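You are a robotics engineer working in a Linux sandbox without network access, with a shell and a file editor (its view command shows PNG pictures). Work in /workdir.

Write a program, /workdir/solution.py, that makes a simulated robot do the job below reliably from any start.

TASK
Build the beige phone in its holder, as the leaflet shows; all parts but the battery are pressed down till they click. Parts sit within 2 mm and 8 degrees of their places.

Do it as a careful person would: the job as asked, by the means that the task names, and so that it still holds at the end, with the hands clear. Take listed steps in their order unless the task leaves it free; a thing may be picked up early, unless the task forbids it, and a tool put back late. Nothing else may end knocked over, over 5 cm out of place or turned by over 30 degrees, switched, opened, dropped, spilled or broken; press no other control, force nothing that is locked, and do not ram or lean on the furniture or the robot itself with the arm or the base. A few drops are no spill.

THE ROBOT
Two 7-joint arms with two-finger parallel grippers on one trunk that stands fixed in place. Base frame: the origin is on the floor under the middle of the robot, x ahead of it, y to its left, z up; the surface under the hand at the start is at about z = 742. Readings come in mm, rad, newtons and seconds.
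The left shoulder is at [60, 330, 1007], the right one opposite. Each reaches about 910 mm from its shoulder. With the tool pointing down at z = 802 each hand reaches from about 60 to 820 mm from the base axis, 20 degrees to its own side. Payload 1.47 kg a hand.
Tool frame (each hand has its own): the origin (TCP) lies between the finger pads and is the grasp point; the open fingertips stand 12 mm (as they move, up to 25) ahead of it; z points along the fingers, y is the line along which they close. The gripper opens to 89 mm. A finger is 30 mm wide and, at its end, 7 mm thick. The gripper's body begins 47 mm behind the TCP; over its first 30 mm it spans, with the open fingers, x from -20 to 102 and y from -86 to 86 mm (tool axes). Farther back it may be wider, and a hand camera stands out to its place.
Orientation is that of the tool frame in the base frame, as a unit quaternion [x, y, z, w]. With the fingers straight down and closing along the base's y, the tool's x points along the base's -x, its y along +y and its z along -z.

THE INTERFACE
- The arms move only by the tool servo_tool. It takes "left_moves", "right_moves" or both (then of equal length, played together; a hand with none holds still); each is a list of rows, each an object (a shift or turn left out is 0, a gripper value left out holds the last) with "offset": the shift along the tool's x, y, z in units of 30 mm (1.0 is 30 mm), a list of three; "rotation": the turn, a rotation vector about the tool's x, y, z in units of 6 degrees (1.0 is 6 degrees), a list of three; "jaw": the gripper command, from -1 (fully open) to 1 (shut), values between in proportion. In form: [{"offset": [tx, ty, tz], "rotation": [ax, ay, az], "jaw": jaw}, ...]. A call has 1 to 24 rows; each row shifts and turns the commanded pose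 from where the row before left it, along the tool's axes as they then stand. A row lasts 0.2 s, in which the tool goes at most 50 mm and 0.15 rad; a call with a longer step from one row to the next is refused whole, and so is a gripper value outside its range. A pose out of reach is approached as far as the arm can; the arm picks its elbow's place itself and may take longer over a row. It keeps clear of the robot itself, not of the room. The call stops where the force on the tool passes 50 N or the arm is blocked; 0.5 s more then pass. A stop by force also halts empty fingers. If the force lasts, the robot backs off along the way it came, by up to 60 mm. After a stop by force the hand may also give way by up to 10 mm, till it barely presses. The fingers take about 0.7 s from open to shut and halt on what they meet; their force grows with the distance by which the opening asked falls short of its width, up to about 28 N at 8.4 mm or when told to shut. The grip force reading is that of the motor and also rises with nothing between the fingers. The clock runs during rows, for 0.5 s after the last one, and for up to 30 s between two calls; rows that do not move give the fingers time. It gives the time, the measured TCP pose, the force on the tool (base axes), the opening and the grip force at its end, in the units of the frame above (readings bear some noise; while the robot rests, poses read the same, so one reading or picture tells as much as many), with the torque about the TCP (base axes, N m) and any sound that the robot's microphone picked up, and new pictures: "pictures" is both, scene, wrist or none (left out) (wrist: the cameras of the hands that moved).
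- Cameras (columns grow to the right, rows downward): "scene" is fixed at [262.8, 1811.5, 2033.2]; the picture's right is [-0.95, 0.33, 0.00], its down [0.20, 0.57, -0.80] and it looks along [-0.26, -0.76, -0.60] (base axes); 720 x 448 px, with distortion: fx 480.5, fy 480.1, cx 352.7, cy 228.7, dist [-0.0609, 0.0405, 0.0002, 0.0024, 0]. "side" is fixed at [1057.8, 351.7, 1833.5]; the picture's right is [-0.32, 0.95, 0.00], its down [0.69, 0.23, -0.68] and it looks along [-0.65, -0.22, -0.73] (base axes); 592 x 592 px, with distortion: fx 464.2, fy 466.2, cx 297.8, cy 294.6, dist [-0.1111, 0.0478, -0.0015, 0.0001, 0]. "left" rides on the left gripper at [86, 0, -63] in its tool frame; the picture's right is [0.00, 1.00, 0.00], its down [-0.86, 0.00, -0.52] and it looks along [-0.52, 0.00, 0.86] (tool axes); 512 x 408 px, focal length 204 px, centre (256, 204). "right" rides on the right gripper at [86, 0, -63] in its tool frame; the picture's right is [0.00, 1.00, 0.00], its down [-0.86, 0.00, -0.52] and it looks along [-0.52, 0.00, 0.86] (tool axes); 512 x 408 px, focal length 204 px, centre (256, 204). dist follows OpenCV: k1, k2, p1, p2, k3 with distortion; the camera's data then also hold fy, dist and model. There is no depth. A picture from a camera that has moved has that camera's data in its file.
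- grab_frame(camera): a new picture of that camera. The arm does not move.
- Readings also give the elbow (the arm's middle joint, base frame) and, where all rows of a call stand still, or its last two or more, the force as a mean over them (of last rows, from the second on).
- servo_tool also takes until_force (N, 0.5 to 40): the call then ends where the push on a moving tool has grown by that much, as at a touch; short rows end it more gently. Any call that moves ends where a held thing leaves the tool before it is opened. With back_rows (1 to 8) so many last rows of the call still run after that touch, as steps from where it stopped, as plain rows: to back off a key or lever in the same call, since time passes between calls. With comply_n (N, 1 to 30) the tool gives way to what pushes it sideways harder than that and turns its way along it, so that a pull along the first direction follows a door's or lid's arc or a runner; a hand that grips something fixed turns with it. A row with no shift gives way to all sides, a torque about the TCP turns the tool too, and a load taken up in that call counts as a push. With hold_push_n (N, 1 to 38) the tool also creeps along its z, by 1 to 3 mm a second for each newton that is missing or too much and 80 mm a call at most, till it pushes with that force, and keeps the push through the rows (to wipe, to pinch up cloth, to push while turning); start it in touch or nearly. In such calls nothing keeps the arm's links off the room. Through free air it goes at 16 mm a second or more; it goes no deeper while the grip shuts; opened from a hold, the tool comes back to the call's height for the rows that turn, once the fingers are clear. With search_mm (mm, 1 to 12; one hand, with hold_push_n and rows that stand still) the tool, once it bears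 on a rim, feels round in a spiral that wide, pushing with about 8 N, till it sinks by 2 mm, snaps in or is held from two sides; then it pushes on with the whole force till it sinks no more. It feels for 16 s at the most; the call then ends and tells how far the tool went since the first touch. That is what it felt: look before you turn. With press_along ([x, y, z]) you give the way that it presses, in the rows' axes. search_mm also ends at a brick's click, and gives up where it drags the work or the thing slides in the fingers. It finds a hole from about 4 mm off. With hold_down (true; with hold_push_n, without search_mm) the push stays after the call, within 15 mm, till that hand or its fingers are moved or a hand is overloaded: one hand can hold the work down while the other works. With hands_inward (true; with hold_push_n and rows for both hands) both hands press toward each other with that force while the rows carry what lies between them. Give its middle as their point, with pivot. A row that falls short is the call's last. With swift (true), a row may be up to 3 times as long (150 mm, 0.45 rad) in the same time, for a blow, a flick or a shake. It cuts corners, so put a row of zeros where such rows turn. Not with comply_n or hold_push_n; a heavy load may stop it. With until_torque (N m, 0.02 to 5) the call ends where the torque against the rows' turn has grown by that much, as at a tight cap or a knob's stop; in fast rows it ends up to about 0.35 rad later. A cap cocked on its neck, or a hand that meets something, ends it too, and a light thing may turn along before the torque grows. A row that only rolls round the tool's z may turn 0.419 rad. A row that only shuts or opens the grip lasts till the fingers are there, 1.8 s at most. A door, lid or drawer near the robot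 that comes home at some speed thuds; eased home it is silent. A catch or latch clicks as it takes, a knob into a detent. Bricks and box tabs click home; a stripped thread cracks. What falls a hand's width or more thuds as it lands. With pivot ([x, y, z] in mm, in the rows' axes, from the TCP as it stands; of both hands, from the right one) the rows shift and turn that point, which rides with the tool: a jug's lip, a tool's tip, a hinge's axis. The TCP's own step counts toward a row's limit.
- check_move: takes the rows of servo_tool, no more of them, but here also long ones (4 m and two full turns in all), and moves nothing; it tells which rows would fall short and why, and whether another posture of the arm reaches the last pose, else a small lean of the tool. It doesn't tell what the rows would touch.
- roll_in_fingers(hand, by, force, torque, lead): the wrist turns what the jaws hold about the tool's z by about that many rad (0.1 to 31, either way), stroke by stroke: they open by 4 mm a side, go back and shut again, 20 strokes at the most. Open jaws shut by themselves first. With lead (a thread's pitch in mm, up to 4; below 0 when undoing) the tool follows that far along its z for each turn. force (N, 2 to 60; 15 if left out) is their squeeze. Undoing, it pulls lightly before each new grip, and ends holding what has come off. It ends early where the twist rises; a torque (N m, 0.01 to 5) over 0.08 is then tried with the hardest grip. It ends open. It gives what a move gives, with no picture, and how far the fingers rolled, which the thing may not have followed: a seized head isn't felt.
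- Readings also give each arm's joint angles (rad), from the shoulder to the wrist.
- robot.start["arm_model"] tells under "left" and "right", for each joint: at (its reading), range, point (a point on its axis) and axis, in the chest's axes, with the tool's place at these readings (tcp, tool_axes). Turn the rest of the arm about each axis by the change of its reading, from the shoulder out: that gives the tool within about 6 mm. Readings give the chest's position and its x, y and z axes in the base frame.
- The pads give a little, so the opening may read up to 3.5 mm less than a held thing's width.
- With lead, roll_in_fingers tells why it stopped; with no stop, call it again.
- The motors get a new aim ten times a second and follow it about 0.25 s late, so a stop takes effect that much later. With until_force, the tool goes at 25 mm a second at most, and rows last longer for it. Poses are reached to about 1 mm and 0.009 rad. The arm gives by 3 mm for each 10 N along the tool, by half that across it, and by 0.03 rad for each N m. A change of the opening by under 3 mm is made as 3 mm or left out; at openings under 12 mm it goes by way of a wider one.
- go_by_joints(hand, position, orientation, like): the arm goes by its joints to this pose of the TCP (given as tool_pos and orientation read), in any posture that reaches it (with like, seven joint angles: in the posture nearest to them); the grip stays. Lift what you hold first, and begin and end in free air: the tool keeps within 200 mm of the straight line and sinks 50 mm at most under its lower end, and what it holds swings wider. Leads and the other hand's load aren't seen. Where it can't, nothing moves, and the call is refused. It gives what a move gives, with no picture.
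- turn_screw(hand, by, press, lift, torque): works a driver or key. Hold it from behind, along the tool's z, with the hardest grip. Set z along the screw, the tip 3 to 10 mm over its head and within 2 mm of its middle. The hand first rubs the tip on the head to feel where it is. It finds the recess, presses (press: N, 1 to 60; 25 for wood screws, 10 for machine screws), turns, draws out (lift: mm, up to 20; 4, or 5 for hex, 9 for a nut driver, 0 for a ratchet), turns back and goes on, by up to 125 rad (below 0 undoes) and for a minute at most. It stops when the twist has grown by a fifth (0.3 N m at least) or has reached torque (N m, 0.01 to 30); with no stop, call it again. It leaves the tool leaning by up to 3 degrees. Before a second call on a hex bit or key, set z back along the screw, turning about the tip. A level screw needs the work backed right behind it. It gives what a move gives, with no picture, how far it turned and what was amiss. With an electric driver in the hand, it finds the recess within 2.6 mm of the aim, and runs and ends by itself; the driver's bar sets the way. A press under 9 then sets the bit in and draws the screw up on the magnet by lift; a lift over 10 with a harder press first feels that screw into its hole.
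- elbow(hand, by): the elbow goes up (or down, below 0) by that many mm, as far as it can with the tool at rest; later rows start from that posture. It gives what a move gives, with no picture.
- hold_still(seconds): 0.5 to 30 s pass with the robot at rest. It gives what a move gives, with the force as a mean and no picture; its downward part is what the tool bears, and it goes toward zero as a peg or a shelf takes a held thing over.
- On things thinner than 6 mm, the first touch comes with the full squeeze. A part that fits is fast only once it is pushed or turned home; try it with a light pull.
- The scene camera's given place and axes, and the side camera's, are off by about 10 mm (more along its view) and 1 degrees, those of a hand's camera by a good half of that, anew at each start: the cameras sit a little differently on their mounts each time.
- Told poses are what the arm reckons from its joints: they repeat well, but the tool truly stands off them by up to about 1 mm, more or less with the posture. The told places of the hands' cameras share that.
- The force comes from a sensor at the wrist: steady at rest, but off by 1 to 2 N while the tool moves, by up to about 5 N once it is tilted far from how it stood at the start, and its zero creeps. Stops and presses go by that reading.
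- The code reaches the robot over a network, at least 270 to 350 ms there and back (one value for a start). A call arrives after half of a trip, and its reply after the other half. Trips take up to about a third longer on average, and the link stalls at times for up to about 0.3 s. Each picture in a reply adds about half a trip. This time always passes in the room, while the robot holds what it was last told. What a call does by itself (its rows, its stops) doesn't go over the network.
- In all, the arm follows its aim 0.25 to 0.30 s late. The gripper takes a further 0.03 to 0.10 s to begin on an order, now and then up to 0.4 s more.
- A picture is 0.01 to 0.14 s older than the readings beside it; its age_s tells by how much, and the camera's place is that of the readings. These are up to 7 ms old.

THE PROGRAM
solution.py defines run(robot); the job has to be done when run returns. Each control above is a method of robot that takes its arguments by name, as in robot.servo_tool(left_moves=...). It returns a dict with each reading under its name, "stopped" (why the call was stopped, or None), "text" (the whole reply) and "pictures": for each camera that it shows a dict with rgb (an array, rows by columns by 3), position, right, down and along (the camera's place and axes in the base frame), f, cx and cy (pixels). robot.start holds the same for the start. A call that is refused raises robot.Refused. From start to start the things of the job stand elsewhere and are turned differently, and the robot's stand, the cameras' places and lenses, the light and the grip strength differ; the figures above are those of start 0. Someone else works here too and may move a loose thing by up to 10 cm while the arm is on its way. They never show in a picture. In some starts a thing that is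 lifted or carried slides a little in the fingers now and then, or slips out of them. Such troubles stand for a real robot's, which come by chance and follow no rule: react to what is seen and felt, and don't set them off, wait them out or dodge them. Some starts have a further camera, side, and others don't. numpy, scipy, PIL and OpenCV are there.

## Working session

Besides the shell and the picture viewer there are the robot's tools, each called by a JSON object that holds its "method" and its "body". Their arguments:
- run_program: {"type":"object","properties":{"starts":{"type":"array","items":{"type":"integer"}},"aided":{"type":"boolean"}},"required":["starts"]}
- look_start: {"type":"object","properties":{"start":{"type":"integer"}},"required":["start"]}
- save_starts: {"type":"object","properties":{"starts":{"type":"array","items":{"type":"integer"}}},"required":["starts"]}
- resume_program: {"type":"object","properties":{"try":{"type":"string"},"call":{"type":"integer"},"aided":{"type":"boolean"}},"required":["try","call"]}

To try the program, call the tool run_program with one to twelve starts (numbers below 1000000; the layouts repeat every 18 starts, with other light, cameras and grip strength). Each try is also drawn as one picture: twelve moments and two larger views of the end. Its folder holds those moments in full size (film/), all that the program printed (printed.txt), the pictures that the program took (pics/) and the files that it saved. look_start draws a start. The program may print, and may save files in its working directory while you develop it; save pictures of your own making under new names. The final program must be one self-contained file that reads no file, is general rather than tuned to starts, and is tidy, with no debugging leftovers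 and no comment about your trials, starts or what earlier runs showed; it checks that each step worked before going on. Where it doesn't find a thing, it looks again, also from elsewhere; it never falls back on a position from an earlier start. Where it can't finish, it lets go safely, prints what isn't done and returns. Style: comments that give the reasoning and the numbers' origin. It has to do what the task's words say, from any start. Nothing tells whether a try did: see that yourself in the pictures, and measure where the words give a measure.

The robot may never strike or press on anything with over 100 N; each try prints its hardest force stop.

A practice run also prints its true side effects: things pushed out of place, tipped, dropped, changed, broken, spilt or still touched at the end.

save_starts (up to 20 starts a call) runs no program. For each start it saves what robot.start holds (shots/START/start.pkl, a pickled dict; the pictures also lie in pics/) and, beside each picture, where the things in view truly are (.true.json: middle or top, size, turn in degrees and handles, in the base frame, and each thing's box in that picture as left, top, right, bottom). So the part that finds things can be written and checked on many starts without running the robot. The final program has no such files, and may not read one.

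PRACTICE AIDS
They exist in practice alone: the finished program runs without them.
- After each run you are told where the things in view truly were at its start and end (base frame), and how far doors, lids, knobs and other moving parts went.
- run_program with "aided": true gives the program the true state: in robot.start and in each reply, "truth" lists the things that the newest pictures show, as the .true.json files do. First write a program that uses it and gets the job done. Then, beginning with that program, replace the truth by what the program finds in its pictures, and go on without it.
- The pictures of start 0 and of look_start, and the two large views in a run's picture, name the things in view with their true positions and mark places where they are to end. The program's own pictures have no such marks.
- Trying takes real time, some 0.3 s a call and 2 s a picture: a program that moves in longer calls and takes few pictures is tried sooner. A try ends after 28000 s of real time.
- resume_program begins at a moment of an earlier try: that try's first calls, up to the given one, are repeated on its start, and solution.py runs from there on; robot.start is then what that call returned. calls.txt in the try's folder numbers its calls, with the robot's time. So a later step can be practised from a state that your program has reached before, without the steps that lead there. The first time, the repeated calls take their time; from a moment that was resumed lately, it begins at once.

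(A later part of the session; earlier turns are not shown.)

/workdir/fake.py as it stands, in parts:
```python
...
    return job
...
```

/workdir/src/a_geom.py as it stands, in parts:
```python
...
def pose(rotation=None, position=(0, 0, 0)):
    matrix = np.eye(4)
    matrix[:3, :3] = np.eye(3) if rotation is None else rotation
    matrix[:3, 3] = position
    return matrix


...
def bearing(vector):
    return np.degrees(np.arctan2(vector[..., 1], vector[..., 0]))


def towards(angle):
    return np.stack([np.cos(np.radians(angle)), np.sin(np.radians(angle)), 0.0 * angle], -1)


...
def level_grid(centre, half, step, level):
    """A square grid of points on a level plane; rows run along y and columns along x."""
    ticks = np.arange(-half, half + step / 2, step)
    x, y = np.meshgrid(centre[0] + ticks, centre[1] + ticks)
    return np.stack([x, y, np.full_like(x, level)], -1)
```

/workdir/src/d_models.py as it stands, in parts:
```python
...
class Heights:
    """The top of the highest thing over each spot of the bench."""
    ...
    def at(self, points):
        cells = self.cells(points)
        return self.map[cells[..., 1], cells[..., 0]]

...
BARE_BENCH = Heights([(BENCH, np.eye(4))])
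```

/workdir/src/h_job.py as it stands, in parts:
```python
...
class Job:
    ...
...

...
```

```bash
        back, up, aside, more, tilt = combinations(range(0, 330, 15), (0, 30, 60), range(-60, 61, 20), (0, 10, 20), range(0, 31, 6))
        outward = towards(bearing(camera - arm.shoulder))
        rotations = (Rotation.from_rotvec(np.cross(outward, UP) * tilt[:, None], degrees=True).as_matrix()
                     @ tool_turn(heading + aside, lean + more))
        tools = poses_of(rotations, camera + up[:, None] * UP - back[:, None] * outward - rotations @ arm.mount[:3, 3])
        costs = back / 10 + up / 15 + np.abs(aside) / 15 + more / 8 + tilt / 10 + arm.strain(tools)
        best, cost = cheapest(costs, lambda batch: self.view_cost(tools[batch]))
        return tools[best], cost

    def close_view(self, arm, part, earlier):
        """The best pose for a close look at the part, from another side than the earlier ones, and its cost."""
        middle = carry(part.pose, part.middle)
        heading, lean, behind, height = combinations(range(0, 360, 20), (-24, -12, 0, 15, 30, 45), range(-50, 51, 10),
                                                     (55, 70, 85, 100, 120, 150, 190))
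        lines = towards(heading) * np.tan(np.radians(behind))[:, None] + UP  # from the part to the camera
        rotations, length = tool_turn(heading, lean), height * np.linalg.norm(lines, axis=1)
        tools = poses_of(rotations, middle + lines * height[:, None] - rotations @ arm.mount[:3, 3])
        # The picture runs from 14 degrees ahead of the tool's axis to the palm, 60 degrees behind it.
        spread = np.degrees(np.arctan((0.4 * part.size[:2].max() + 10) / length))
        costs = barred((behind + lean < spread - 14) | (behind + lean > 60 - spread)) + length / 25 + arm.strain(tools)
        costs += np.abs(arm.twist(tools) - arm.twist(arm.tool)) / 120 + np.maximum(np.abs(behind) - (30 if earlier else 5), 0) / 12
        for shot in earlier:
            other = shot.camera[:3, 3] - middle
            cosine = lines @ other / np.linalg.norm(lines, axis=1) / np.linalg.norm(other)
            costs += np.maximum(40 - np.degrees(np.arccos(np.clip(cosine, -1, 1))), 0) / 5
        rays = middle + lines[:, None] * np.arange(3, 40, 2)[:, None]
        costs += 5 * (self.easy.at(rays) > rays[..., 2]).any(1)
        best, cost = cheapest(costs, lambda batch: self.view_cost(tools[batch]))
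        return tools[best], cost

    def press_pose(self, arm, spot):
        """The best pose with the shut fingertips on this spot, and its cost."""
        tilts = [(0, 0)] + [pair for tilt in (3, 6, 10, 15, 22) for pair in ((tilt, 0), (0, tilt), (0, -tilt))]
        heading, tilt, x, y = combinations(range(0, 360, 15), range(len(tilts)), (0, 5, -5, 9, -9, 12, -12), (0, 2.5, -2.5, 4.5, -4.5))
        lean, roll = np.array(tilts)[tilt].T
        costs = (x / 12) ** 4 + (y / 4.5) ** 4 + (lean + np.abs(roll)) / 5 + 2 * (tilt > 0)
        # Tilted fingertips bear with their lower edge.
        x, y = np.where(lean > 0, -FINGER_HALF_WIDTH, x), np.where(roll != 0, FINGER_THICKNESS * np.sign(roll), y)
        rotations = tool_turn(heading, lean, roll)
        tools = poses_of(rotations, spot - np.einsum('hij,hj->hi', rotations, np.c_[x, y, np.full(len(x), tip_depth(0))]))
        costs += arm.strain(tools) + np.abs(arm.twist(tools) - arm.twist(arm.tool)) / 180
        fingers = finger_points(0, 0)

        def clearance(batch):
            return (barred(self.tight.gaps(tools[batch], fingers) < 0.3) + self.body_cost(tools[batch])
                    + 2 * (self.easy.gaps(tools[batch], fingers) < 0.3) + 0.3 * (self.wide.gaps(tools[batch], fingers) < 0.3))

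        best, cost = cheapest(costs, clearance)
        return tools[best], cost


class Grips:
    """The ways to take a part as it lies by one pair of faces: poses of the tool in the part's axes, with costs."""

    def __init__(self, part, faces, room):
        self.part, self.width, self.room = part, faces.width, room
        height, tip = faces.top - faces.foot, tip_depth(faces.width)
        spots = grid_points(np.linspace(-0.45, 0.45, 9) * faces.length, [0], np.linspace(-0.42, 0.42, 6) * height)
        middle = pose(turn('z', faces.angle + 90), (faces.x, faces.y, (faces.foot + faces.top) / 2))
        along, depth = combinations(np.arange(-15, 15.1, 1.5), np.arange(-4, 12, 0.5))
        tools, costs, self.slant = [np.zeros((0, 4, 4))], [np.zeros(0)], 0.0
        for heading, pitch in zip(*combinations((0, 180), range(0, 360, 3))):
            rotation = tool_turn(heading, pitch)
            world = (part.pose @ middle)[:3, :3] @ rotation
            _, lean, roll = tool_angles(world)
            if world[2, 2] > 0 or not LEAST_LEAN <= lean <= MOST_LEAN or abs(world[2, 1]) > 0.62 or (abs(lean) > 16 and pitch % 6):
                continue
            # The share of the faces that lies well inside the pads, against what a sure grip needs.
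            x, _, z = (spots @ rotation).T
            inside = np.minimum(FINGER_HALF_WIDTH - np.abs(x + along[:, None]), depth[:, None] - z)
            cover = np.clip(inside / 1.5, 0, 1).mean(1) * faces.length * height / (min(faces.length, 12) * min(height, 3))
            # Reaching far past the faces' lower edge gains nothing.
            down = -world[2]
            past = FINGER_HALF_WIDTH * abs(down[0]) - along * down[0] + depth * down[2] - (x * down[0] + z * down[2]).max()
            kept = (cover > 0.2) & (past < 4)
            tools.append(middle @ poses_of(rotation, -np.c_[along, 0 * along, tip - depth][kept] @ rotation.T))
            costs.append((2 / np.minimum(cover[kept], 1) - 2) + np.abs(along[kept]) / 40 + abs(lean) / 40 + abs(roll) / 20
                         + (0.5 if faces.length < 4 else 0.0))
            self.slant = abs(world[2, 1])
        self.tools, self.costs = np.concatenate(tools), np.concatenate(costs)
        self.opening = min(self.width + GRIP_ROOM * (1 + self.slant), FULL_OPENING)
        corners = grid_points([-FINGER_HALF_WIDTH, FINGER_HALF_WIDTH], [-self.width / 2 - 1, self.width / 2 + 1], [tip])
        kept = room.tight.gaps(part.pose @ self.tools, corners) > -0.3
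        self.tools, self.costs = self.tools[kept], self.costs[kept]
        self.crowding = np.full(len(self.tools), np.nan)

    def pick_costs(self, indices):
        """What the things round the part add to the costs of these grips."""
        new = np.unique(indices[np.isnan(self.crowding[indices])])
        tools, fingers = self.part.pose @ self.tools[new], finger_points(self.width, self.opening)
        if len(new):
            self.crowding[new] = (barred(self.room.tight.gaps(tools, fingers) < -0.3) + self.room.body_cost(tools)
                                  + 2 * (self.room.easy.gaps(tools, fingers) < -0.3))
        return self.crowding[indices]


# A way to move a part: the tool's pose in the part's axes, and the part's pose when it is let go.
Move = namedtuple('Move', 'cost arm width opening grip goal')
NO_MOVE = Move(np.inf, None, None, None, None, None)


def move_to_place(grips, arm):
    """The best way for this arm to take the part straight to its place with one of these grips."""
    part, room = grips.part, grips.room
    goals = part.rest @ poses_of(turn('z', np.arange(0, 360, max(part.period, 30))), np.zeros(3))
    which, goal = combinations(np.arange(len(grips.tools)), np.arange(len(goals)))
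    tools = goals[goal] @ grips.tools[which]
    lean = tool_angles(tools)[1]
    costs = ((grips.costs + arm.strain(part.pose @ grips.tools))[which] + arm.strain(tools) + np.abs(lean) / 30
             + barred(tools[:, 2, 2] > 0))
    fingers = finger_points(grips.width, grips.width + RELEASE_ROOM)

    def drop(heights, batch):
        return np.maximum(-heights.gaps(tools[batch], fingers), 0)

    def clearance(batch):
        tight = drop(room.tight, batch)
        return (grips.pick_costs(which[batch]) + barred(tight > MOST_DROP) + tight
                + 0.6 * np.minimum(drop(room.easy, batch), 3) + room.body_cost(tools[batch]))

    best, cost = cheapest(costs, clearance)
    if best is None:
        return NO_MOVE
    return Move(cost, arm, grips.width, grips.opening, grips.tools[which[best]],
                shifted(goals[goal[best]], drop(room.tight, [best]) * UP))


def move_to_mat(grips, arm, spot_costs):
    """The best way for this arm to lay the part on the mat: top up, or from upside down onto a side."""
    part, room = grips.part, grips.room
    upper = part.upper_side(part.pose)
    ups = grips.tools[:, :3, :3].transpose(0, 2, 1) @ UP  # the part's own z in the tool's axes
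    wanted = np.degrees(np.arctan2(ups[:, 0], -ups[:, 2]))  # the lean at which its top is up
    if upper[2] < 0:
        wanted = wrap(wanted - 180) + 90
    lean = np.clip(wanted, LEAST_LEAN, MOST_LEAN)
    # Let go short of a quarter turn, a part falls the rest of the way: from its side onto its foot when it is
    # up to 50 degrees short, but from its top onto a side only when it is less than 20 short.
    short = np.abs(wanted - lean) / (14 if upper[2] < 0 else 32)
    hands = poses_of(tool_turn(0, lean), np.zeros(3))
    held = hands @ np.linalg.inv(grips.tools)
    lowest = carry_all(held, part.rough.hull)[..., 2].min(1)
    tips = -FINGER_HALF_WIDTH * np.abs(np.sin(np.radians(lean))) - tip_depth(grips.width) * np.cos(np.radians(lean))
    drop = np.maximum(lowest - tips, 0)
    costs = (grips.costs + arm.strain(part.pose @ grips.tools) + barred((short > 1.2) | (drop > 4))
             + 4 * short ** 2 + drop ** 2 / 4)
    x, y, heading = combinations(range(-230, 231, 15), range(-185, 126, 15), range(0, 360, 20))
    fingers = finger_points(grips.width, grips.opening)
    for _ in range(6):
        best, cost = cheapest(costs, grips.pick_costs)
        if best is None:
            break
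        lying = shifted(held[best], (drop[best] - lowest[best]) * UP - carry(held[best], part.middle) * (1, 1, 0))
        goals = poses_of(turn('z', heading), np.c_[x, y, 0 * x]) @ lying
        tools = goals @ grips.tools[best]
        spot, more = cheapest(
            arm.strain(tools) + distance(goals, part.pose) / 300 + spot_costs.of_use(goals),
            lambda batch: spot_costs.of_ground(goals[batch]) + room.body_cost(tools[batch])
            + (barred(room.easy.gaps(tools[batch], fingers) < -0.5) if part.small else 0))
        if spot is not None:
            return Move(cost + more, arm, grips.width, grips.opening, grips.tools[best], goals[spot])
        costs[np.abs(lean - lean[best]) < 4] = np.inf
    return NO_MOVE


class Spots:
    """Judges places on the mat to lay a part down."""

    def __init__(self, part, arms, others, keep_from):
        self.part, self.keep_from = part, keep_from
        # Other parts are drawn raised, so that they can be told from the pads.
        self.ground = Heights([(prisms, shifted(place, 20 * UP)) for prisms, place in others], BARE_BENCH).grown(6)
        reach = [arm.spare_reach(pose(tool_turn(0), part.rest[:3, 3])) for arm in arms]
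        self.fitters = [arm for arm, spare in zip(arms, reach) if spare >= min(max(reach), 10)]
        margin = 16 if part.small else 4  # room for the fingers when it is taken up again
        self.footprint = grid_points(*[np.linspace(-1, 1, int(size / 8) + 5) * (size / 2 + margin) for size in part.size[:2]], [0])

    def of_use(self, goals):
        """It should lie within easy reach of an arm that can fit it, turned as it goes in."""
        above = poses_of(tool_turn(0), goals[:, :3, 3])
        spare = np.max([arm.spare_reach(above) for arm in self.fitters], 0)
        costs = np.maximum(40 - spare, 0) / 15 + np.abs(self.part.spin(goals)) / 120
        for spot in self.keep_from:
            costs += barred(distance(goals, spot) < self.part.size.max() / 2 + 50)
        return costs

    def of_ground(self, goals):
        """Bare mat is best; a large part may also lie on pads."""
        flat = poses_of(turn('z', bearing(goals[:, :3, 0])), goals[:, :3, :3] @ self.part.middle + goals[:, :3, 3])
        under = self.ground.at(carry_all(flat, self.footprint))
        return (barred((under.max(1) > 8) | (under.min(1) < 0)) + 4 * (under > 1).mean(1)
                + (under.max(1) > 1) * (20 if self.part.small else 1))


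E
cat > src/h_job.py <<'E'
# ---------------------------------------------------------------------------------------------
# The job
# ---------------------------------------------------------------------------------------------
# Twist of the hand, camera ahead of and beside the phone's middle, and lean: the turns show where the camera sits.
CALIBRATION_VIEWS = [(-120, 45, 40, 0), (-50, 10, -30, 25), (0, 45, 50, 0), (0, 45, -50, 0), (60, 10, 30, 25), (120, 45, -40, 0)]
SURVEY_ROWS, SURVEY_COLUMNS = (-140, -55, 30, 115, 170), (-210, -70, 70, 200)
SEARCH_LOW, SEARCH_HIGH = np.array([-300, -235]), np.array([285, 200])  # the mat and a few cm round it
MOST_PRESS = 38.0       # N; push fits take up to 30, and the robot stops itself at 50
SIDE_STIFFNESS = 2.7    # N for each mm that the arm gives way across the tool


class Job:
    def __init__(self, robot):
        self.robot = robot
        self.arms = [Arm(robot, side) for side in ('left', 'right')]
        self.parts = leaflet()
        self.at_work = set(self.arms)  # the arms that are not parked
        self.leaflet = 150.0
        self.rooms = {}

    # ----- the bench as it is known

    def things(self, *left_out):
        return [(part.prisms, part.pose) for part in self.parts if part.pose is not None and part not in left_out]

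    def loose_parts(self):
        return [part for part in self.parts if not part.fitted]

    def room(self, *left_out):
        things = self.things(*left_out)
        key = (self.leaflet, *(place.tobytes() for _, place in things))
        if key not in self.rooms:
            self.rooms = {**dict(list(self.rooms.items())[-1:]), key: Room(things, self.leaflet)}
        return self.rooms[key]

    def switching(self, arm):
        return 0.0 if arm in self.at_work else 1.0

    # ----- moving

    def park(self, arm):
        side = np.sign(arm.shoulder_in_base[1])
        goal = inverse(arm.origin) @ pose(tool_turn(10 * side), arm.shoulder_in_base + (270, 70 * side, 30))
        self.go(arm, goal, FULL_OPENING)
        self.at_work.discard(arm)

    def travel(self, arm, goal, opening=None):
        """Takes the hand over the things on the bench to a pose in free air. Only one arm works at a time."""
        for other in self.at_work - {arm}:
            self.park(other)
        self.at_work.add(arm)
        self.go(arm, goal, opening)

    def go(self, arm, goal, opening):
        room = self.room(*(arm.load or ())[:1])
        step = STEADY if arm.load else FAST
        for _ in range(3):
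            way = room.way(arm, goal, arm.opening if opening is None else opening)
            arm.follow(way, step, opening)
            self.check_load(arm)
            if arm.is_at(way[-1], 8):
                arm.follow([way[-1], goal], STEADY)
                self.check_load(arm)
                if arm.is_at(goal, 3):
                    return
            log('MISS', arm.side, arm.tool[:3, 3] - goal[:3, 3], angle_between(arm.tool, goal), arm.joints, arm.twist(goal), arm.spare_reach(goal), tool_angles(goal))  #D
            if not arm.is_at(way[-1], 8):
                # A joint is at its end. Going by the joints, the hand may sink by 50 mm.
                arm.rise(70)
                arm.unwind(shifted(way[-1], 70 * UP))
                self.check_load(arm)
        raise Trouble(f'the {arm.side} arm does not reach its goal')

    def check_load(self, arm):
        if arm.load and arm.opening < arm.load[2] - 4:
            part, held, _ = arm.load
            part.pose, arm.load = arm.tool @ held, None
            part.pose[2, 3] = BARE_BENCH.at(part.pose[:3, 3])
            raise Trouble(f'the {part.name} slipped out of the fingers')

    # ----- finding the phone

    def find_phone(self):
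        """Sets the arms' origins roughly, from the first pictures or else from further ones."""
        shots = [Shot(arm, self.robot.start['pictures'][arm.side], arm.opening) for arm in self.arms]
        for x in (420, 560, 300, None):
            mat = find_mat(shots)
            if mat is not None:
                score, frame, _ = max((match_frame(shot, mat, 130, range(-180, 180, 4), [1.0]) for shot in shots[-2:]),
                                      key=lambda match: match[0])
                log('phone', score, frame[:3, 3], bearing(frame[:3, 0]))  #D
                if score > 0.4:
                    for arm in self.arms:
                        arm.origin = arm.origin @ frame
                    return
            for arm in self.arms if x else ():
                goal = pose(tool_turn(0, 20), (x, 170 * np.sign(arm.shoulder[1]), 260))
                arm.follow(arm.sweep_to(goal), FAST)
                shots.append(arm.look())
        raise Trouble('the phone is not in sight')

    def calibrate(self, arm):
        """The camera's told place is several mm off. Views of the frame from all round, and a touch, correct that."""
        for _ in range(3):
            shots = []
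            for twist, ahead, aside, lean in CALIBRATION_VIEWS:
                heading = bearing(-arm.shoulder) + twist * np.sign(arm.shoulder_in_base[1])
                camera = ahead * towards(heading) + aside * towards(heading + 90) + 135 * UP
                self.travel(arm, self.room().view_like(arm, camera, heading, lean)[0], FULL_OPENING)
                shots.append(arm.look())
            before = arm.origin, arm.mount
            matches = [match_frame(shot, (0, 0), 30, np.arange(-6, 7, 1.5), np.arange(0.88, 1.13, 0.04)) for shot in shots]
            share = fit_frame(arm, shots, matches)
            log('share', share, [round(float(m[0]), 2) for m in matches])  #D
            if share > 0.5:
                self.feel_height(arm)
                fit_frame(arm, shots)
                arm.white = white_balance(shots)
                return
            arm.origin, arm.mount = before
        raise Trouble(f'the {arm.side} camera does not make out the frame')

    def feel_height(self, arm):
        """Touches the floor of the battery's pocket."""
        tool, cost = self.room().press_pose(arm, np.array([0, -11, RIM + 0.5]))
        if np.isfinite(cost):
            floor = shifted(tool, (POCKET_FLOOR - RIM - 0.5) * UP)
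            self.travel(arm, shifted(floor, 14 * UP), 0)
            arm.lower(shifted(floor, -10 * UP))
            arm.look()
            tips = carry_all(np.array([arm.tool, floor]), finger_points(0, 0))[..., 2].min(1)
            arm.rise(15)
            log('touch', arm.side, tips[0] - tips[1], tool_angles(tool))  #D
            arm.origin = shifted(arm.origin, (tips[0] - tips[1]) * UP)

    # ----- finding parts

    def survey(self):
        """Looks over the whole mat and finds the loose parts, the plainest first."""
        self.leaflet = 150.0
        stops = {arm: [] for arm in self.arms}
        for i, x in enumerate(SURVEY_COLUMNS):
            for y in SURVEY_ROWS[::(-1) ** i]:
                camera = np.array([x, y, 130.0])
                options = [(*self.room().view_like(arm, camera, 90, 10), arm) for arm in self.arms]
                tool, cost, arm = min(options, key=lambda option: option[1] + np.linalg.norm(camera - option[2].shoulder) / 300)
                if np.isfinite(cost):
                    stops[arm].append(tool)
        views = []
        for arm in sorted(self.arms, key=self.switching):
            for tool in stops[arm]:
                self.travel(arm, tool, FULL_OPENING)
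                log_tag('survey')  #D
                views.append(View(arm.look()))
        # Until a part is looked for, its score is taken at the most that its size allows.
        open_parts = {part: (None, 14 * part.size[:2].prod()) for part in self.loose_parts()}
        for part in open_parts:
            part.pose = None
        while open_parts:
            part = max(open_parts, key=lambda each: open_parts[each][1])
            place, score = open_parts.pop(part)
            if place is None:
                found = Search(part, views, self.things()).run(SEARCH_LOW, SEARCH_HIGH)
                if found[0] is not None:
                    open_parts[part] = found
                continue
            part.pose = place
            log_found('survey', part, place, score, self.arms[0])  #D
            for other, (guess, worth) in open_parts.items():
                if guess is not None and distance(place, guess) < (part.size.max() + other.size.max()) / 2 + 5:
                    open_parts[other] = (None, worth)

    def look_closely(self, part):
        """Looks at where the part should be, from two sides. Returns whether it is there, and corrects its pose."""
        for _ in range(2):
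            self.leaflet = max(150.0, carry(part.pose, part.rough.hull)[:, 1].max() + 12)
            shots, room = [], self.room()
            for _ in range(2):
                tool, _, arm = min(((*room.close_view(arm, part, shots), arm) for arm in self.arms),
                                   key=lambda option: option[1] + self.switching(option[2]))
                self.travel(arm, tool, FULL_OPENING)
                log_tag(part.name)  #D
                shots.append(arm.look())
            middle, views = carry(part.pose, part.middle)[:2], [View(shot) for shot in shots]
            place, score = Search(part, views, self.things(part)).run(middle - 25, middle + 25, part.pose)
            log_found('close', part, place, score, arm)  #D
            if score < part.size[:2].prod():
                return False
            moved, part.pose = distance(place, part.pose), place
            if moved < 12:
                break
        return True

    def locate(self, part):
        for _ in range(3):
            if part.pose is not None and self.look_closely(part):
                return
            self.survey()
        raise Trouble(f'the {part.name} is not to be found')

    # ----- handling parts

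    def plan(self, part, to_place, keep_from=(), without=()):
        """The best move of the part to its place (if that is asked for and is not much worse) or onto the mat."""
        room = self.room(part, *without)
        options = [(Grips(part, faces, room), arm) for faces in part.grips for arm in self.arms[:1]]
        options = [(grips, arm) for grips, _ in options for arm in self.arms]

        def best(moves):
            return min(moves, key=lambda move: move.cost + 0.3 * self.switching(move.arm))

        direct = best(move_to_place(*option) for option in options) if to_place else NO_MOVE
        if direct.cost < 4 + 3 * part.detours:
            return direct, True
        spots = Spots(part, self.arms, self.things(part, *without), keep_from)
        detour = best(move_to_mat(*option, spots) for option in options)
        log('direct', direct.cost, 'detour', detour.cost)  #D
        return (direct, True) if direct.cost < detour.cost + 3 + 3 * part.detours else (detour, False)

    def pick_up(self, part, move):
        arm, tool = move.arm, part.pose @ move.grip
        log_move(part, move)  #D
        self.travel(arm, shifted(tool, (part.size.min() + 8) * UP), move.opening)
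        arm.settle(shifted(tool, (part.size.min() + 8) * UP))
        log_hand(self, 'hover', arm, part, part.pose)  #D
        if arm.lower(tool) > 2:
            arm.rise(15)
            raise Trouble(f'the fingers met something over the {part.name}')
        arm.settle(tool)
        miss = (inverse(tool) @ arm.tool)[:3, 3]
        arm.open_to(0)
        log('  grip', part.name, 'miss', miss, 'width', arm.opening, '/', move.width)  #D
        if not move.width - 3.5 < arm.opening < move.width + 2:
            arm.open_to(move.opening)
            arm.rise(15)
            raise Trouble(f'the fingers did not close on the {part.name} as they should')
        arm.load = (part, shifted(inverse(move.grip), -miss * (1, 0, 1)), arm.opening)
        arm.rise(12)
        self.check_load(arm)
        log_hand(self, 'lifted', arm, part, arm.tool @ arm.load[1])  #D

    def put_down(self, move, room_to_open):
        arm = move.arm
        part, held, _ = arm.load
        tool = move.goal @ inverse(held)
        self.travel(arm, shifted(tool, 10 * UP))
        arm.settle(shifted(tool, 10 * UP))
        log_hand(self, 'above', arm, part, arm.tool @ held)  #D
        early = arm.lower(shifted(tool, -4 * UP)) - 4
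        self.check_load(arm)
        log('  touch', early, 'off', (arm.tool @ held)[:3, 3] - part.rest[:3, 3])  #D
        log_hand(self, 'down', arm, part, arm.tool @ held)  #D
        part.pose, arm.load = part.laid_flat(arm.tool @ held), None
        arm.open_to(move.width + room_to_open)
        arm.rise(15)

    def press_home(self, part):
        """Presses with the shut fingertips, harder step by step, till it clicks. Returns whether it did."""
        room, spot = self.room(part), carry(part.seat, part.press)
        tool, cost, arm = min(((*room.press_pose(arm, spot), arm) for arm in self.arms),
                              key=lambda option: option[1] + self.switching(option[2]))
        self.travel(arm, shifted(tool, 10 * UP), 0)
        arm.settle(shifted(tool, 10 * UP))
        idle, clicks = arm.feel(), arm.clicks
        arm.lower(shifted(tool, -3 * UP))
        force, pushed = arm.feel() - idle, np.zeros(3)
        log('  press', part.name, arm.side, 'cost', cost, tool_angles(tool), 'at', arm.tool[:3, 3] - tool[:3, 3], force)  #D
        while arm.clicks == clicks and force[2] < MOST_PRESS and pushed[2] > -18:
            # The arm gives way aslant under the push, and the side force that comes of it would jam the part.
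            shift = force * (1, 1, 0) / SIDE_STIFFNESS - 1.3 * UP
            force, pushed = arm.feel(shift) - idle, pushed + shift
            log('     ', arm.tool[:3, 3] - tool[:3, 3], force)  #D
        arm.feel(-pushed)
        arm.rise(12)
        return arm.clicks > clicks

    def fit(self, part):
        """Works on the part, one step at a time and with a fresh look before each, till it is in."""
        last = None
        for _ in range(12):
            try:
                self.locate(part)
                if distance(part.pose * 1, part.rest) < 2.5 and part.apart(part.pose, part.rest) < 2.5 + part.size.max() / 12 and last != 'press':
                    last = 'press'
                    if part.press is None or self.press_home(part):
                        part.pose, part.fitted = part.seat, True
                        log_found('FITTED', part, part.pose, 0, self.arms[0])  #D
                        return
                    if DEV_SKIP:  #D
                        part.pose, part.fitted = part.seat, True  #D
                        log_found('GAVEUP', part, part.pose, 0, self.arms[0])  #D
                        return  #D
                    continue
                last = 'move'
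                move, to_place = self.plan(part, part.pose[2, 2] > np.cos(np.radians(14)))
                if move.arm is None:
                    raise Trouble(f'there is no way to grip the {part.name}')
                self.pick_up(part, move)
                self.put_down(move, RELEASE_ROOM if to_place else GRIP_ROOM)
                part.detours += not to_place
            except Trouble as trouble:
                log('TROUBLE', trouble)  #D
                if any(arm.load for arm in self.arms):
                    raise
        raise Trouble(f'the {part.name} is not in its place')

    def do(self):
        self.find_phone()
        for arm in self.arms:
            self.calibrate(arm)
        self.survey()
        for part in self.parts:
            self.fit(part)
        for arm in list(self.at_work):
            self.park(arm)


def run(robot):
    job = Job(robot)
    log_job(job)  #D
    try:
        job.do()
    except Trouble as trouble:
        print(f'Not done: {trouble}.')
E
sed -i 's/self.pose, self.fitted = None, False/self.pose, self.fitted, self.detours = None, False, 0/' src/e_zparts.py
cat > dev.py <<'E'


# ----- development only
import pickle, time, contextlib, traceback
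np.set_printoptions(precision=1, suppress=True, linewidth=200)
DEV = dict(t=0, truth={}, tag='cal', shots=[], job=None, calls=0, states=[])
DEV_SKIP = True
REN = {'new main board': 'main board', 'new battery': 'battery'}
def log(*a):
    print(f"{DEV['t']:6.0f} #{DEV['calls']}", *[round(float(x), 2) if isinstance(x, (float, np.floating)) else x for x in a], flush=True)
def log_tag(t): DEV['tag'] = t
def log_job(j): DEV['job'] = j
def log_reply(arm, r):
    if r is not arm.robot.start: DEV['calls'] += 1
    DEV['t'] = r['time_s']; DEV['reply'] = r
    if r.get('truth') and (r.get('pictures') or not DEV['truth']): DEV['truth'] = {**DEV['truth'], **{REN.get(t['name'], t['name']): {**t, 't': DEV['t']} for t in r['truth']}}
    if r.get('heard'): log('HEARD', r['heard'])
    if r.get('stopped') and 'as much as was asked' not in r['stopped']: log('STOP', r['stopped'][:200])
def log_shot(shot, pic):
    j = DEV['job']; p = dict(pic); p['rgb'] = cv2.imencode('.png', shot.rgb)[1]
    DEV['shots'].append(dict(tag=DEV['tag'], side=shot.arm.side, pic=p, opening=shot.opening, truth=DEV['truth'], t=DEV['t'], call=DEV['calls'], joints=shot.arm.joints,
                             poses={q.name: q.pose for q in j.parts}, fitted=[q.name for q in j.parts if q.fitted]))
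def truth_error(part, P, arm):
    t = DEV['truth'].get(part.name)
    if t is None or P is None: return 'no truth'
    T = inverse(arm.origin) @ pose(turn('z', t['yaw']), t['centre']); c = carry(P, (0, 0, part.size[2] / 2))
    return f"err {c - T[:3, 3]} yaw {wrap(bearing(P[:3, 0]) - bearing(T[:3, 0]), part.period):.0f} tilt {tilt_of(P):.0f}/{t['tilt']}" + (' (old)' if t['t'] < DEV['t'] else '')
def log_found(kind, part, P, score, arm):
    log(kind, part.name, None if P is None else P[:3, 3], None if P is None else round(bearing(P[:3, 0])), f'score {score:.0f} ({score / part.size[:2].prod():.1f})', truth_error(part, P, arm))
def log_move(part, m):
    a, b = part.pose @ m.grip, m.goal @ m.grip
    log('MOVE', part.name, m.arm.side, 'cost', m.cost, 'w', m.width, 'pick', tool_angles(a).round(), 'put', tool_angles(b).round(), 'tw', round(m.arm.twist(a)), round(m.arm.twist(b)),
        'tip', carry(m.grip, (0, 0, tip_depth(m.width))), 'goal', m.goal[:3, 3], round(tilt_of(m.goal)))
def log_hand(job, kind, arm, part, P):
    log_tag(kind + ':' + part.name); arm.look(); DEV['shots'][-1]['guess'] = P
    log('  ' + kind, truth_error(part, P, arm))
_run = run
def run(robot):
    t0 = time.process_time()
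    with open('out.txt', 'w') as f, contextlib.redirect_stdout(f):
        try: _run(robot)
        except Exception: traceback.print_exc(file=f)
        log('END cpu', time.process_time() - t0)
    j = DEV['job']
    pickle.dump((DEV['shots'], {a.side: (a.origin, a.mount, a.white) for a in j.arms}), open('log.pkl', 'wb'))
    print('left:', [p.name for p in j.parts if not p.fitted], round(DEV['t']))
E
cat > mk.sh <<'E'
#!/bin/bash
# mk.sh FILES: development build. mk.sh with no files: final build without the #D lines.
cd /workdir
if [ $# -eq 0 ]; then cat src/[a-y]_*.py | grep -v '#D$' > solution.py; else cat src/[a-y]_*.py "$@" > solution.py; fi
python3 -m py_compile solution.py && wc -l solution.py
E
./mk.sh dev.py
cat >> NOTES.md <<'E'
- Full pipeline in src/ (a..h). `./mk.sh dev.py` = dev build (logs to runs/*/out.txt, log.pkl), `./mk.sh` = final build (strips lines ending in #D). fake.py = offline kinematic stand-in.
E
cat > fake.py <<'E'
"""Offline check of the planner: parts at the poses found in run 009, no pictures."""
import pickle,sys,time,glob
exec(compile(open('/workdir/solution.py').read(),'solution.py','exec'))
cv2.setNumThreads(1)
class R:
    class Refused(Exception): pass
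def setup(s):
    R.start=pickle.load(open(f'shots/{s}/start.pkl','rb')); job=Job(R); log_job(job)
    ph=pickle.load(open('v/phones.pkl','rb'))[s]
    for a in job.arms: a.origin=shifted(ph,-25*UP)
    cl={**{n:(P,) for n,P in pickle.load(open(f'v/known{s}.pkl','rb')).items()},**pickle.load(open(f'v/close{s}.pkl','rb'))}
    for p in job.parts: p.pose=cl[p.name][0]
    return job
if __name__=='__main__':
  for s in map(int,sys.argv[1:]):
    job=setup(s); print('---',s)
    for p in job.parts:
        t0=time.time(); job.leaflet=max(150.0, carry(p.pose, p.rough.hull)[:, 1].max() + 12)
        for k in range(4):
            m,tp=job.plan(p,p.pose[2,2]>.97)
            if m.arm is None: print('NO MOVE',p.name,p.pose[:3,3],tilt_of(p.pose)); break
            log_move(p,m)
            if tp: break
            p.pose=p.laid_flat(m.goal); p.pose[2,3]-=carry(p.pose,p.rough.hull)[:,2].min(); p.detours+=1
        if p.press:
            r=[job.room(p).press_pose(a,carry(p.seat,p.press)) for a in job.arms]; t,c=min(r,key=lambda x:x[1])
            if c>.5: print('   press',round(c,1),tool_angles(t))
        if time.time()-t0>4: print('   time',round(time.time()-t0))
        p.pose,p.fitted=p.seat,True
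E
export OMP_NUM_THREADS=1 OPENBLAS_NUM_THREADS=1; python3 fake.py 0 | cut -c11-
```

```text
1675 solution.py

MOVE port board right cost 0.0 w 24 pick [-101.   -0.   -0.] put [-90.   0.  -0.] tw 89 94 tip [-0.  -5.3  0. ] goal [  1.5 -63.   25. ] 0
MOVE main board left cost 2.0 w 44 pick [79. -0. -0.] put [90.  0. -0.] tw -4 -7 tip [0.  5.7 1. ] goal [ 9. 46. 25.] 0
MOVE front camera left cost 0.49 w 8 pick [ 3.  0. -0.] put [90.  0. -0.] tw -89 -8 tip [12.  -0.   0.2] goal [-5.5 69.5 25. ] 0
MOVE earpiece left cost 1.01 w 8 pick [-178.    0.   -0.] put [-0.  0. -0.] tw 84 -96 tip [-1.5  0.   2.5] goal [14.5 69.5 25.3] 0
MOVE wide camera left cost 0.15 w 11 pick [124.   0.  -0.] put [180.   0.  -0.] tw 30 79 tip [0.  6.  0.5] goal [-24.   44.5  25. ] 0
MOVE main camera left cost 1.9 w 14 pick [22.  3. -0.] put [90.  3. -0.] tw -70 -10 tip [ 3.  -0.   3.7] goal [-24.   65.   25.4] 0
MOVE speaker box left cost 0.19 w 17 pick [12.  0. -0.] put [-0.  0. -0.] tw -91 -96 tip [ 7.5 -0.   1.5] goal [ 23.2 -61.5  25. ] 0
MOVE headphone socket left cost 0.26 w 14 pick [180.  -0.  -0.] put [180.   0.  -0.] tw 92 78 tip [-10.5   0.    1. ] goal [-17. -65.  25.] 0
MOVE vibration motor right cost 1.45 w 9 pick [-116.   -0.   -0.] put [-180.    0.   -0.] tw 97 5 tip [10.4 -6.   0.5] goal [-27.5 -59.5  25. ] 0
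.7 [-90.   0.  -0.]
MOVE battery right cost 0.06 w 58 pick [-90.   0.  -0.] put [-90.   0.  -0.] tw 107 100 tip [-0.   0.   2.5] goal [ -0.5 -11.   23.5] 0
MOVE flex cable left cost 2.64 w 14 pick [87.  0. -0.] put [90.  0. -0.] tw -22 -8 tip [ -0.  -15.    2.2] goal [  3.5 -11.   27.5] 0
MOVE lower cover left cost 0.39 w 52 pick [152.  -5.   5.] put [90.  0. -0.] tw 75 -9 tip [ 0. -0.  4.] goal [  1.2 -63.3  26.5] 0
MOVE upper cover left cost 3.13 w 48 pick [-161.   24.   -3.] put [90. 24. -0.] tw 81 -8 tip [ 0.  13.1  6.7] goal [10.5 52.5 26.5] 0
MOVE back shell left cost 0.65 w 38 pick [30. -0. -0.] put [-150.    0.   -0.] tw -84 112 tip [-0. -6. 10.] goal [ 0.   0.  26.5] 0
direct inf detour 1.4
MOVE camera window left cost 1.4 w 38 pick [180.  44.   0.] put [180.   0.  -0.] tw 100 78 tip [ 6.  -0.  -0.2] goal [  10.  -185.     0.2] 0
MOVE camera window left cost 0.0 w 19 pick [90.  0. -0.] put [90.  0. -0.] tw -11 -10 tip [-0.   0.  -0.2] goal [-24.  55.  35.] 0solution.py:95: RuntimeWarning: invalid value encountered in arcsin
  lean, roll = np.arcsin(matrix[..., 2, 0]), np.arctan2(-matrix[..., 2, 1], -matrix[..., 2, 2])
```

```bash
cd /workdir && python3 - <<'E'
p='src/a_geom.py'; s=open(p).read()
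s=s.replace("np.arcsin(matrix[..., 2, 0])","np.arcsin(np.clip(matrix[..., 2, 0], -1, 1))"); open(p,'w').write(s)
p='src/g_plan.py'; s=open(p).read()
s=s.replace("+ (0.5 if faces.length < 4 else 0.0))","+ np.maximum(past[kept] - 1.5, 0) / 5 + (0.5 if faces.length < 4 else 0.0))"); open(p,'w').write(s)
E
./mk.sh dev.py; export OMP_NUM_THREADS=1 OPENBLAS_NUM_THREADS=1; (python3 fake.py 1 2 3 5 > v/f1.txt 2>&1 &) ; python3 fake.py 6 7 9 12 14 >v/f2.txt 2>&1; sleep 5; cat v/f1.txt v/f2.txt | sed 's/^ *0 #0 //; s/MOVE //' | grep -v 'cost [012]\.[0-9]* w.*goal \[.* 2[3-9]\.[0-9]* *\] 0$' | grep -v 'window.*cost [012].*35' | sed 's/  */ /g' | cut -c1-130
```

```text
1675 solution.py
--- 1
direct 4.96 detour 0.77
port board right cost 0.77 w 24 pick [-104. 0. -0.] put [-100. 0. -0.] tw 97 98 tip [-0. -5.3 0. ] goal [160. 85. 0.] 0
direct inf detour inf
NO main board [211. 14.3 4.4] 12.312499811182558
 press 0.8 [15. 0. -0.]
 press 0.8 [75. 0. -0.]
 press 0.9 [15. 0. -0.]
 press 1.1 [75. 0. -0.]
direct inf detour inf
NO flex cable [-260.4 64.4 -0.2] 1.7075472925031877e-06
direct inf detour 2.78
upper cover left cost 2.78 w 48 pick [157. 24. -0.] put [-160. 24. -0.] tw 16 96 tip [-0. -3.5 6.2] goal [ 70. -140. 0.] 0
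 press 0.6 [15. 0. -0.]
--- 2
 press 0.6 [75. 0. -0.]
 press 0.9 [75. 0. -0.]
direct inf detour inf
NO flex cable [-84.3 -41. 0.2] 1.7075472925031877e-06
direct inf detour inf
NO lower cover [-233. 82.6 -2.3] 11.625263511589734
direct 5.23 detour 3.76
upper cover right cost 5.23 w 48 pick [154. 48. -0.] put [90. 48. -0.] tw -31 -83 tip [ 0. 10.9 11.4] goal [10.5 52.5 26.5] 0
--- 3
direct 5.61 detour 5.33
main board left cost 5.61 w 44 pick [125. 24. -0.] put [90. 24. -0.] tw 27 -23 tip [ 0. 10.4 6.3] goal [ 9. 46. 25.] 0
direct inf detour 11.16
front camera left cost 11.16 w 8 pick [27. -9. -0.] put [180. 66. -0.] tw -96 100 tip [-0. -7.5 2.9] goal [ 73.2 -125. 7.2] 105
direct inf detour 2.22
front camera left cost 2.22 w 8 pick [180. -3. -0.] put [180. 66. -0.] tw 67 100 tip [ 0. 3.1 14.1] goal [ 71.2 -125. 1.7] 21
 press 0.6 [-90. 0. -0.]
direct inf detour 0.83
main camera left cost 0.83 w 14 pick [18. -2. 1.] put [180. 57. -0.] tw -86 96 tip [-0. -8.2 12. ] goal [85. 40. 0.6] 0
 press 1.1 [75. 0. -0.]
direct inf detour inf
NO flex cable [-113.9 -171.3 1.4] 21.578021860196976
direct inf detour 1.21
camera window right cost 1.21 w 19 pick [-86. 16. -3.] put [-80. 0. -0.] tw 98 97 tip [-0. 0. 0.8] goal [ 55. -140. 0.] 0
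--- 5
direct inf detour inf
NO main board [227.5 15.6 -0.3] 0.0
 press 0.8 [ 0. 0. -0.]
direct inf detour 10.99
front camera left cost 10.99 w 8 pick [-7. -9. -0.] put [180. 66. -0.] tw -101 103 tip [-0. -7.5 2.9] goal [148.2 40. 7.2] 105
direct inf detour 2.22
front camera left cost 2.22 w 8 pick [180. -3. -0.] put [180. 66. -0.] tw 80 103 tip [ 0. 3.1 14.1] goal [146.2 40. 1.7] 21
 press 4.4 [15. 0. 10.]
direct inf detour 2.75
earpiece right cost 2.75 w 16 pick [74. -6. -0.] put [100. 66. -0.] tw -91 -97 tip [-0. -1.8 14.4] goal [ 85.2 -95.9 1.2] 18
 press 3.2 [180. 0. -0.]
 press 1.5 [75. 0. -0.]
direct 5.34 detour 0.67
main camera right cost 0.67 w 14 pick [-93. -6. -0.] put [180. -6. -0.] tw 110 19 tip [-0. 0.1 2.5] goal [145. 40. 0.] 0
 press 4.4 [15. 0. 10.]
 press 1.1 [75. 0. -0.]
battery left cost 3.65 w 58 pick [90. 24. -0.] put [90. 24. -0.] tw -29 -25 tip [0. 2.9 7.6] goal [ -0.5 -11. 23.5] 0
direct 4.36 detour 1.3
upper cover left cost 1.3 w 48 pick [ 18. -12. -0.] put [-120. -12. -0.] tw -115 108 tip [-0. -1.6 3.2] goal [-155. -110. 0.] 0
 press 1.0 [ 0. 0. -0.]
 press 3.9 [15. 0. 6.]
--- 6
direct inf detour 5.56
main camera right cost 5.56 w 14 pick [-90. -12. -0.] put [80. 66. -0.] tw 110 -102 tip [ 6. -0. 3.8] goal [159.3 110.9 8.6] 102
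direct inf detour 3.41
main camera left cost 3.41 w 14 pick [80. 3. -0.] put [160. 66. -0.] tw -8 93 tip [ 0.5 -0. 12. ] goal [161.8 114.3 3.2] 27
direct inf detour 0.93
speaker box right cost 0.93 w 14 pick [-85. 6. 7.] put [-100. -15. -0.] tw 95 70 tip [0. 5.9 3.6] goal [ 70. -140. 0.3] 0
 press 0.7 [-90. 0. -0.]
direct inf detour 3.11
upper cover left cost 3.11 w 48 pick [-147. 48. -0.] put [-140. 48. -0.] tw 101 111 tip [-0. -2. 11.3] goal [-230. -95. 0.] 0
upper cover left cost 6.65 w 48 pick [40. -9. -0.] put [90. -9. -0.] tw -82 -10 tip [ 0. 13.6 2.9] goal [10.5 52.5 28.1] 0
--- 7
port board right cost 3.59 w 24 pick [-70. -1. -2.] put [-90. -6. -0.] tw 131 90 tip [ -0. -14.2 0.6] goal [ 1.5 -63. 25. ] 0
direct inf detour 2.05
front camera left cost 2.05 w 8 pick [-0. -9. -0.] put [180. 66. -0.] tw -103 99 tip [-0. -4.3 13.7] goal [85.9 40. 1.6] 15
 press 0.7 [-90. 0. -0.]
 press 1.1 [75. 0. -0.]
direct inf detour 0.6
lower cover left cost 0.6 w 52 pick [101. -3. -0.] put [-120. -3. -0.] tw -26 108 tip [-0. 0.1 4.5] goal [-155. -125. 0.] 0
direct inf detour 3.49
back shell left cost 3.49 w 38 pick [145. 42. -0.] put [-160. 42. -0.] tw 26 86 tip [ 7.3 -10.2 22.3] goal [-185. -65. 0.] 0
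direct inf detour 0.83
camera window right cost 0.83 w 38 pick [167. 25. -0.] put [180. 0. -0.] tw -20 -4 tip [-6. 0. -0.2] goal [ 55. -155. 0.2] 0
--- 9
direct inf detour inf
NO wide camera [ -4.2 103. 5.5] 90.0
direct inf detour 0.96
speaker box left cost 0.96 w 17 pick [ 2. -1. -1.] put [ -0. -30. -0.] tw -98 -79 tip [-9.7 0. 7.1] goal [160.3 -65. 1.5] 6
 press 0.7 [-90. 0. -0.]
direct inf detour inf
NO flex cable [-78.4 -47.2 -0.2] 1.7075472925031877e-06
--- 12
direct inf detour 0.56
main board right cost 0.56 w 44 pick [ 84. -14. 0.] put [100. 3. -0.] tw -17 -2 tip [0. 5.8 1. ] goal [220. 40. 0.] 0
 press 0.6 [-135. 0. -0.]
direct inf detour 1.36
main camera right cost 1.36 w 14 pick [164. -1. 1.] put [180. -30. -0.] tw 24 37 tip [ 5.2 -0. 8.4] goal [ -80.9 -110. 1.5] 12
 press 1.3 [-105. 0. -0.]
direct 16.12 detour 4.13
upper cover left cost 4.13 w 45 pick [149. 66. -0.] put [140. 66. -0.] tw 110 104 tip [-4.7 0. 14.9] goal [-155. -110. 0.] 0
--- 14
direct 5.66 detour 5.02
main board left cost 5.66 w 44 pick [115. 24. -0.] put [90. 24. -0.] tw 36 -7 tip [ 0. 10.4 6.3] goal [ 9. 46. 25.] 0
direct inf detour 9.38
front camera right cost 9.38 w 8 pick [-109. -9. -0.] put [80. 66. -0.] tw 98 -112 tip [ 7.4 -0. 3.4] goal [159.4 -8.2 7.4] 105
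direct inf detour 2.38
front camera left cost 2.38 w 8 pick [80. -3. -0.] put [160. 66. -0.] tw -3 100 tip [-3.1 0. 14.1] goal [161.1 -5.4 1.7] 21
direct inf detour 3.95
main camera right cost 3.95 w 14 pick [-145. -24. -0.] put [180. 6. -0.] tw 53 25 tip [14.9 -0. 1.4] goal [85. 40. 0.1] 0
 press 0.8 [-90. 0. -0.]
direct 5.92 detour 2.76
upper cover left cost 2.76 w 45 pick [150. 30. -0.] put [180. 30. -0.] tw 41 79 tip [-3.4 0. 8.6] goal [-170. -5. 0.] 0
direct inf detour 1.2
camera window left cost 1.2 w 38 pick [ 10. -28. 3.] put [180. 0. -0.] tw -77 82 tip [ 7.5 -0. -0.2] goal [ 10. -185. 0.2] 0
```

```bash
cd /workdir && cat > t21.py <<'E'
from fake import *
rows=[]
for a in sys.argv[1:]:
    s,n=a.split(':'); job=setup(int(s))
    for p in job.parts:
        if p.name==n: break
        p.pose=p.seat
    c=p.pose[:3,3]; g=level_grid(c,70,140/299,0); H=Heights(job.things(),BARE_BENCH); O=Heights([(p.prisms,p.pose)])
    im=cv2.applyColorMap(np.clip((H.at(g)+2)*18,0,255).astype(np.uint8),cv2.COLORMAP_JET); m=(O.at(g)>-1.9).astype(np.uint8); im[cv2.morphologyEx(m,cv2.MORPH_GRADIENT,np.ones((2,2)))>0]=255
    im=np.ascontiguousarray(im[::-1]); cv2.putText(im,a,(3,14),0,.5,(255,255,255))
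    for arm in job.arms:
        d=towards(bearing(c-arm.shoulder)); cv2.arrowedLine(im,(260,260),(int(260+30*d[0]),int(260-30*d[1])),(255,255,255)); cv2.putText(im,str(int(np.hypot(*(c-arm.shoulder)[:2]))),(int(245+38*d[0]),int(263-38*d[1])),0,.35,(255,255,255))
    rows.append(im)
while len(rows)%4: rows.append(rows[0]*0)
cv2.imwrite('v/a.png',np.vstack([np.hstack(rows[i:i+4]) for i in range(0,len(rows),4)]))
E
python3 t21.py "1:main board" "5:main board" "1:flex cable" "2:flex cable" "2:lower cover" "3:flex cable" "9:wide camera" "9:flex cable" "3:main board" "6:upper cover" "12:upper cover" "0:upper cover"
```

```text
(no output)
```

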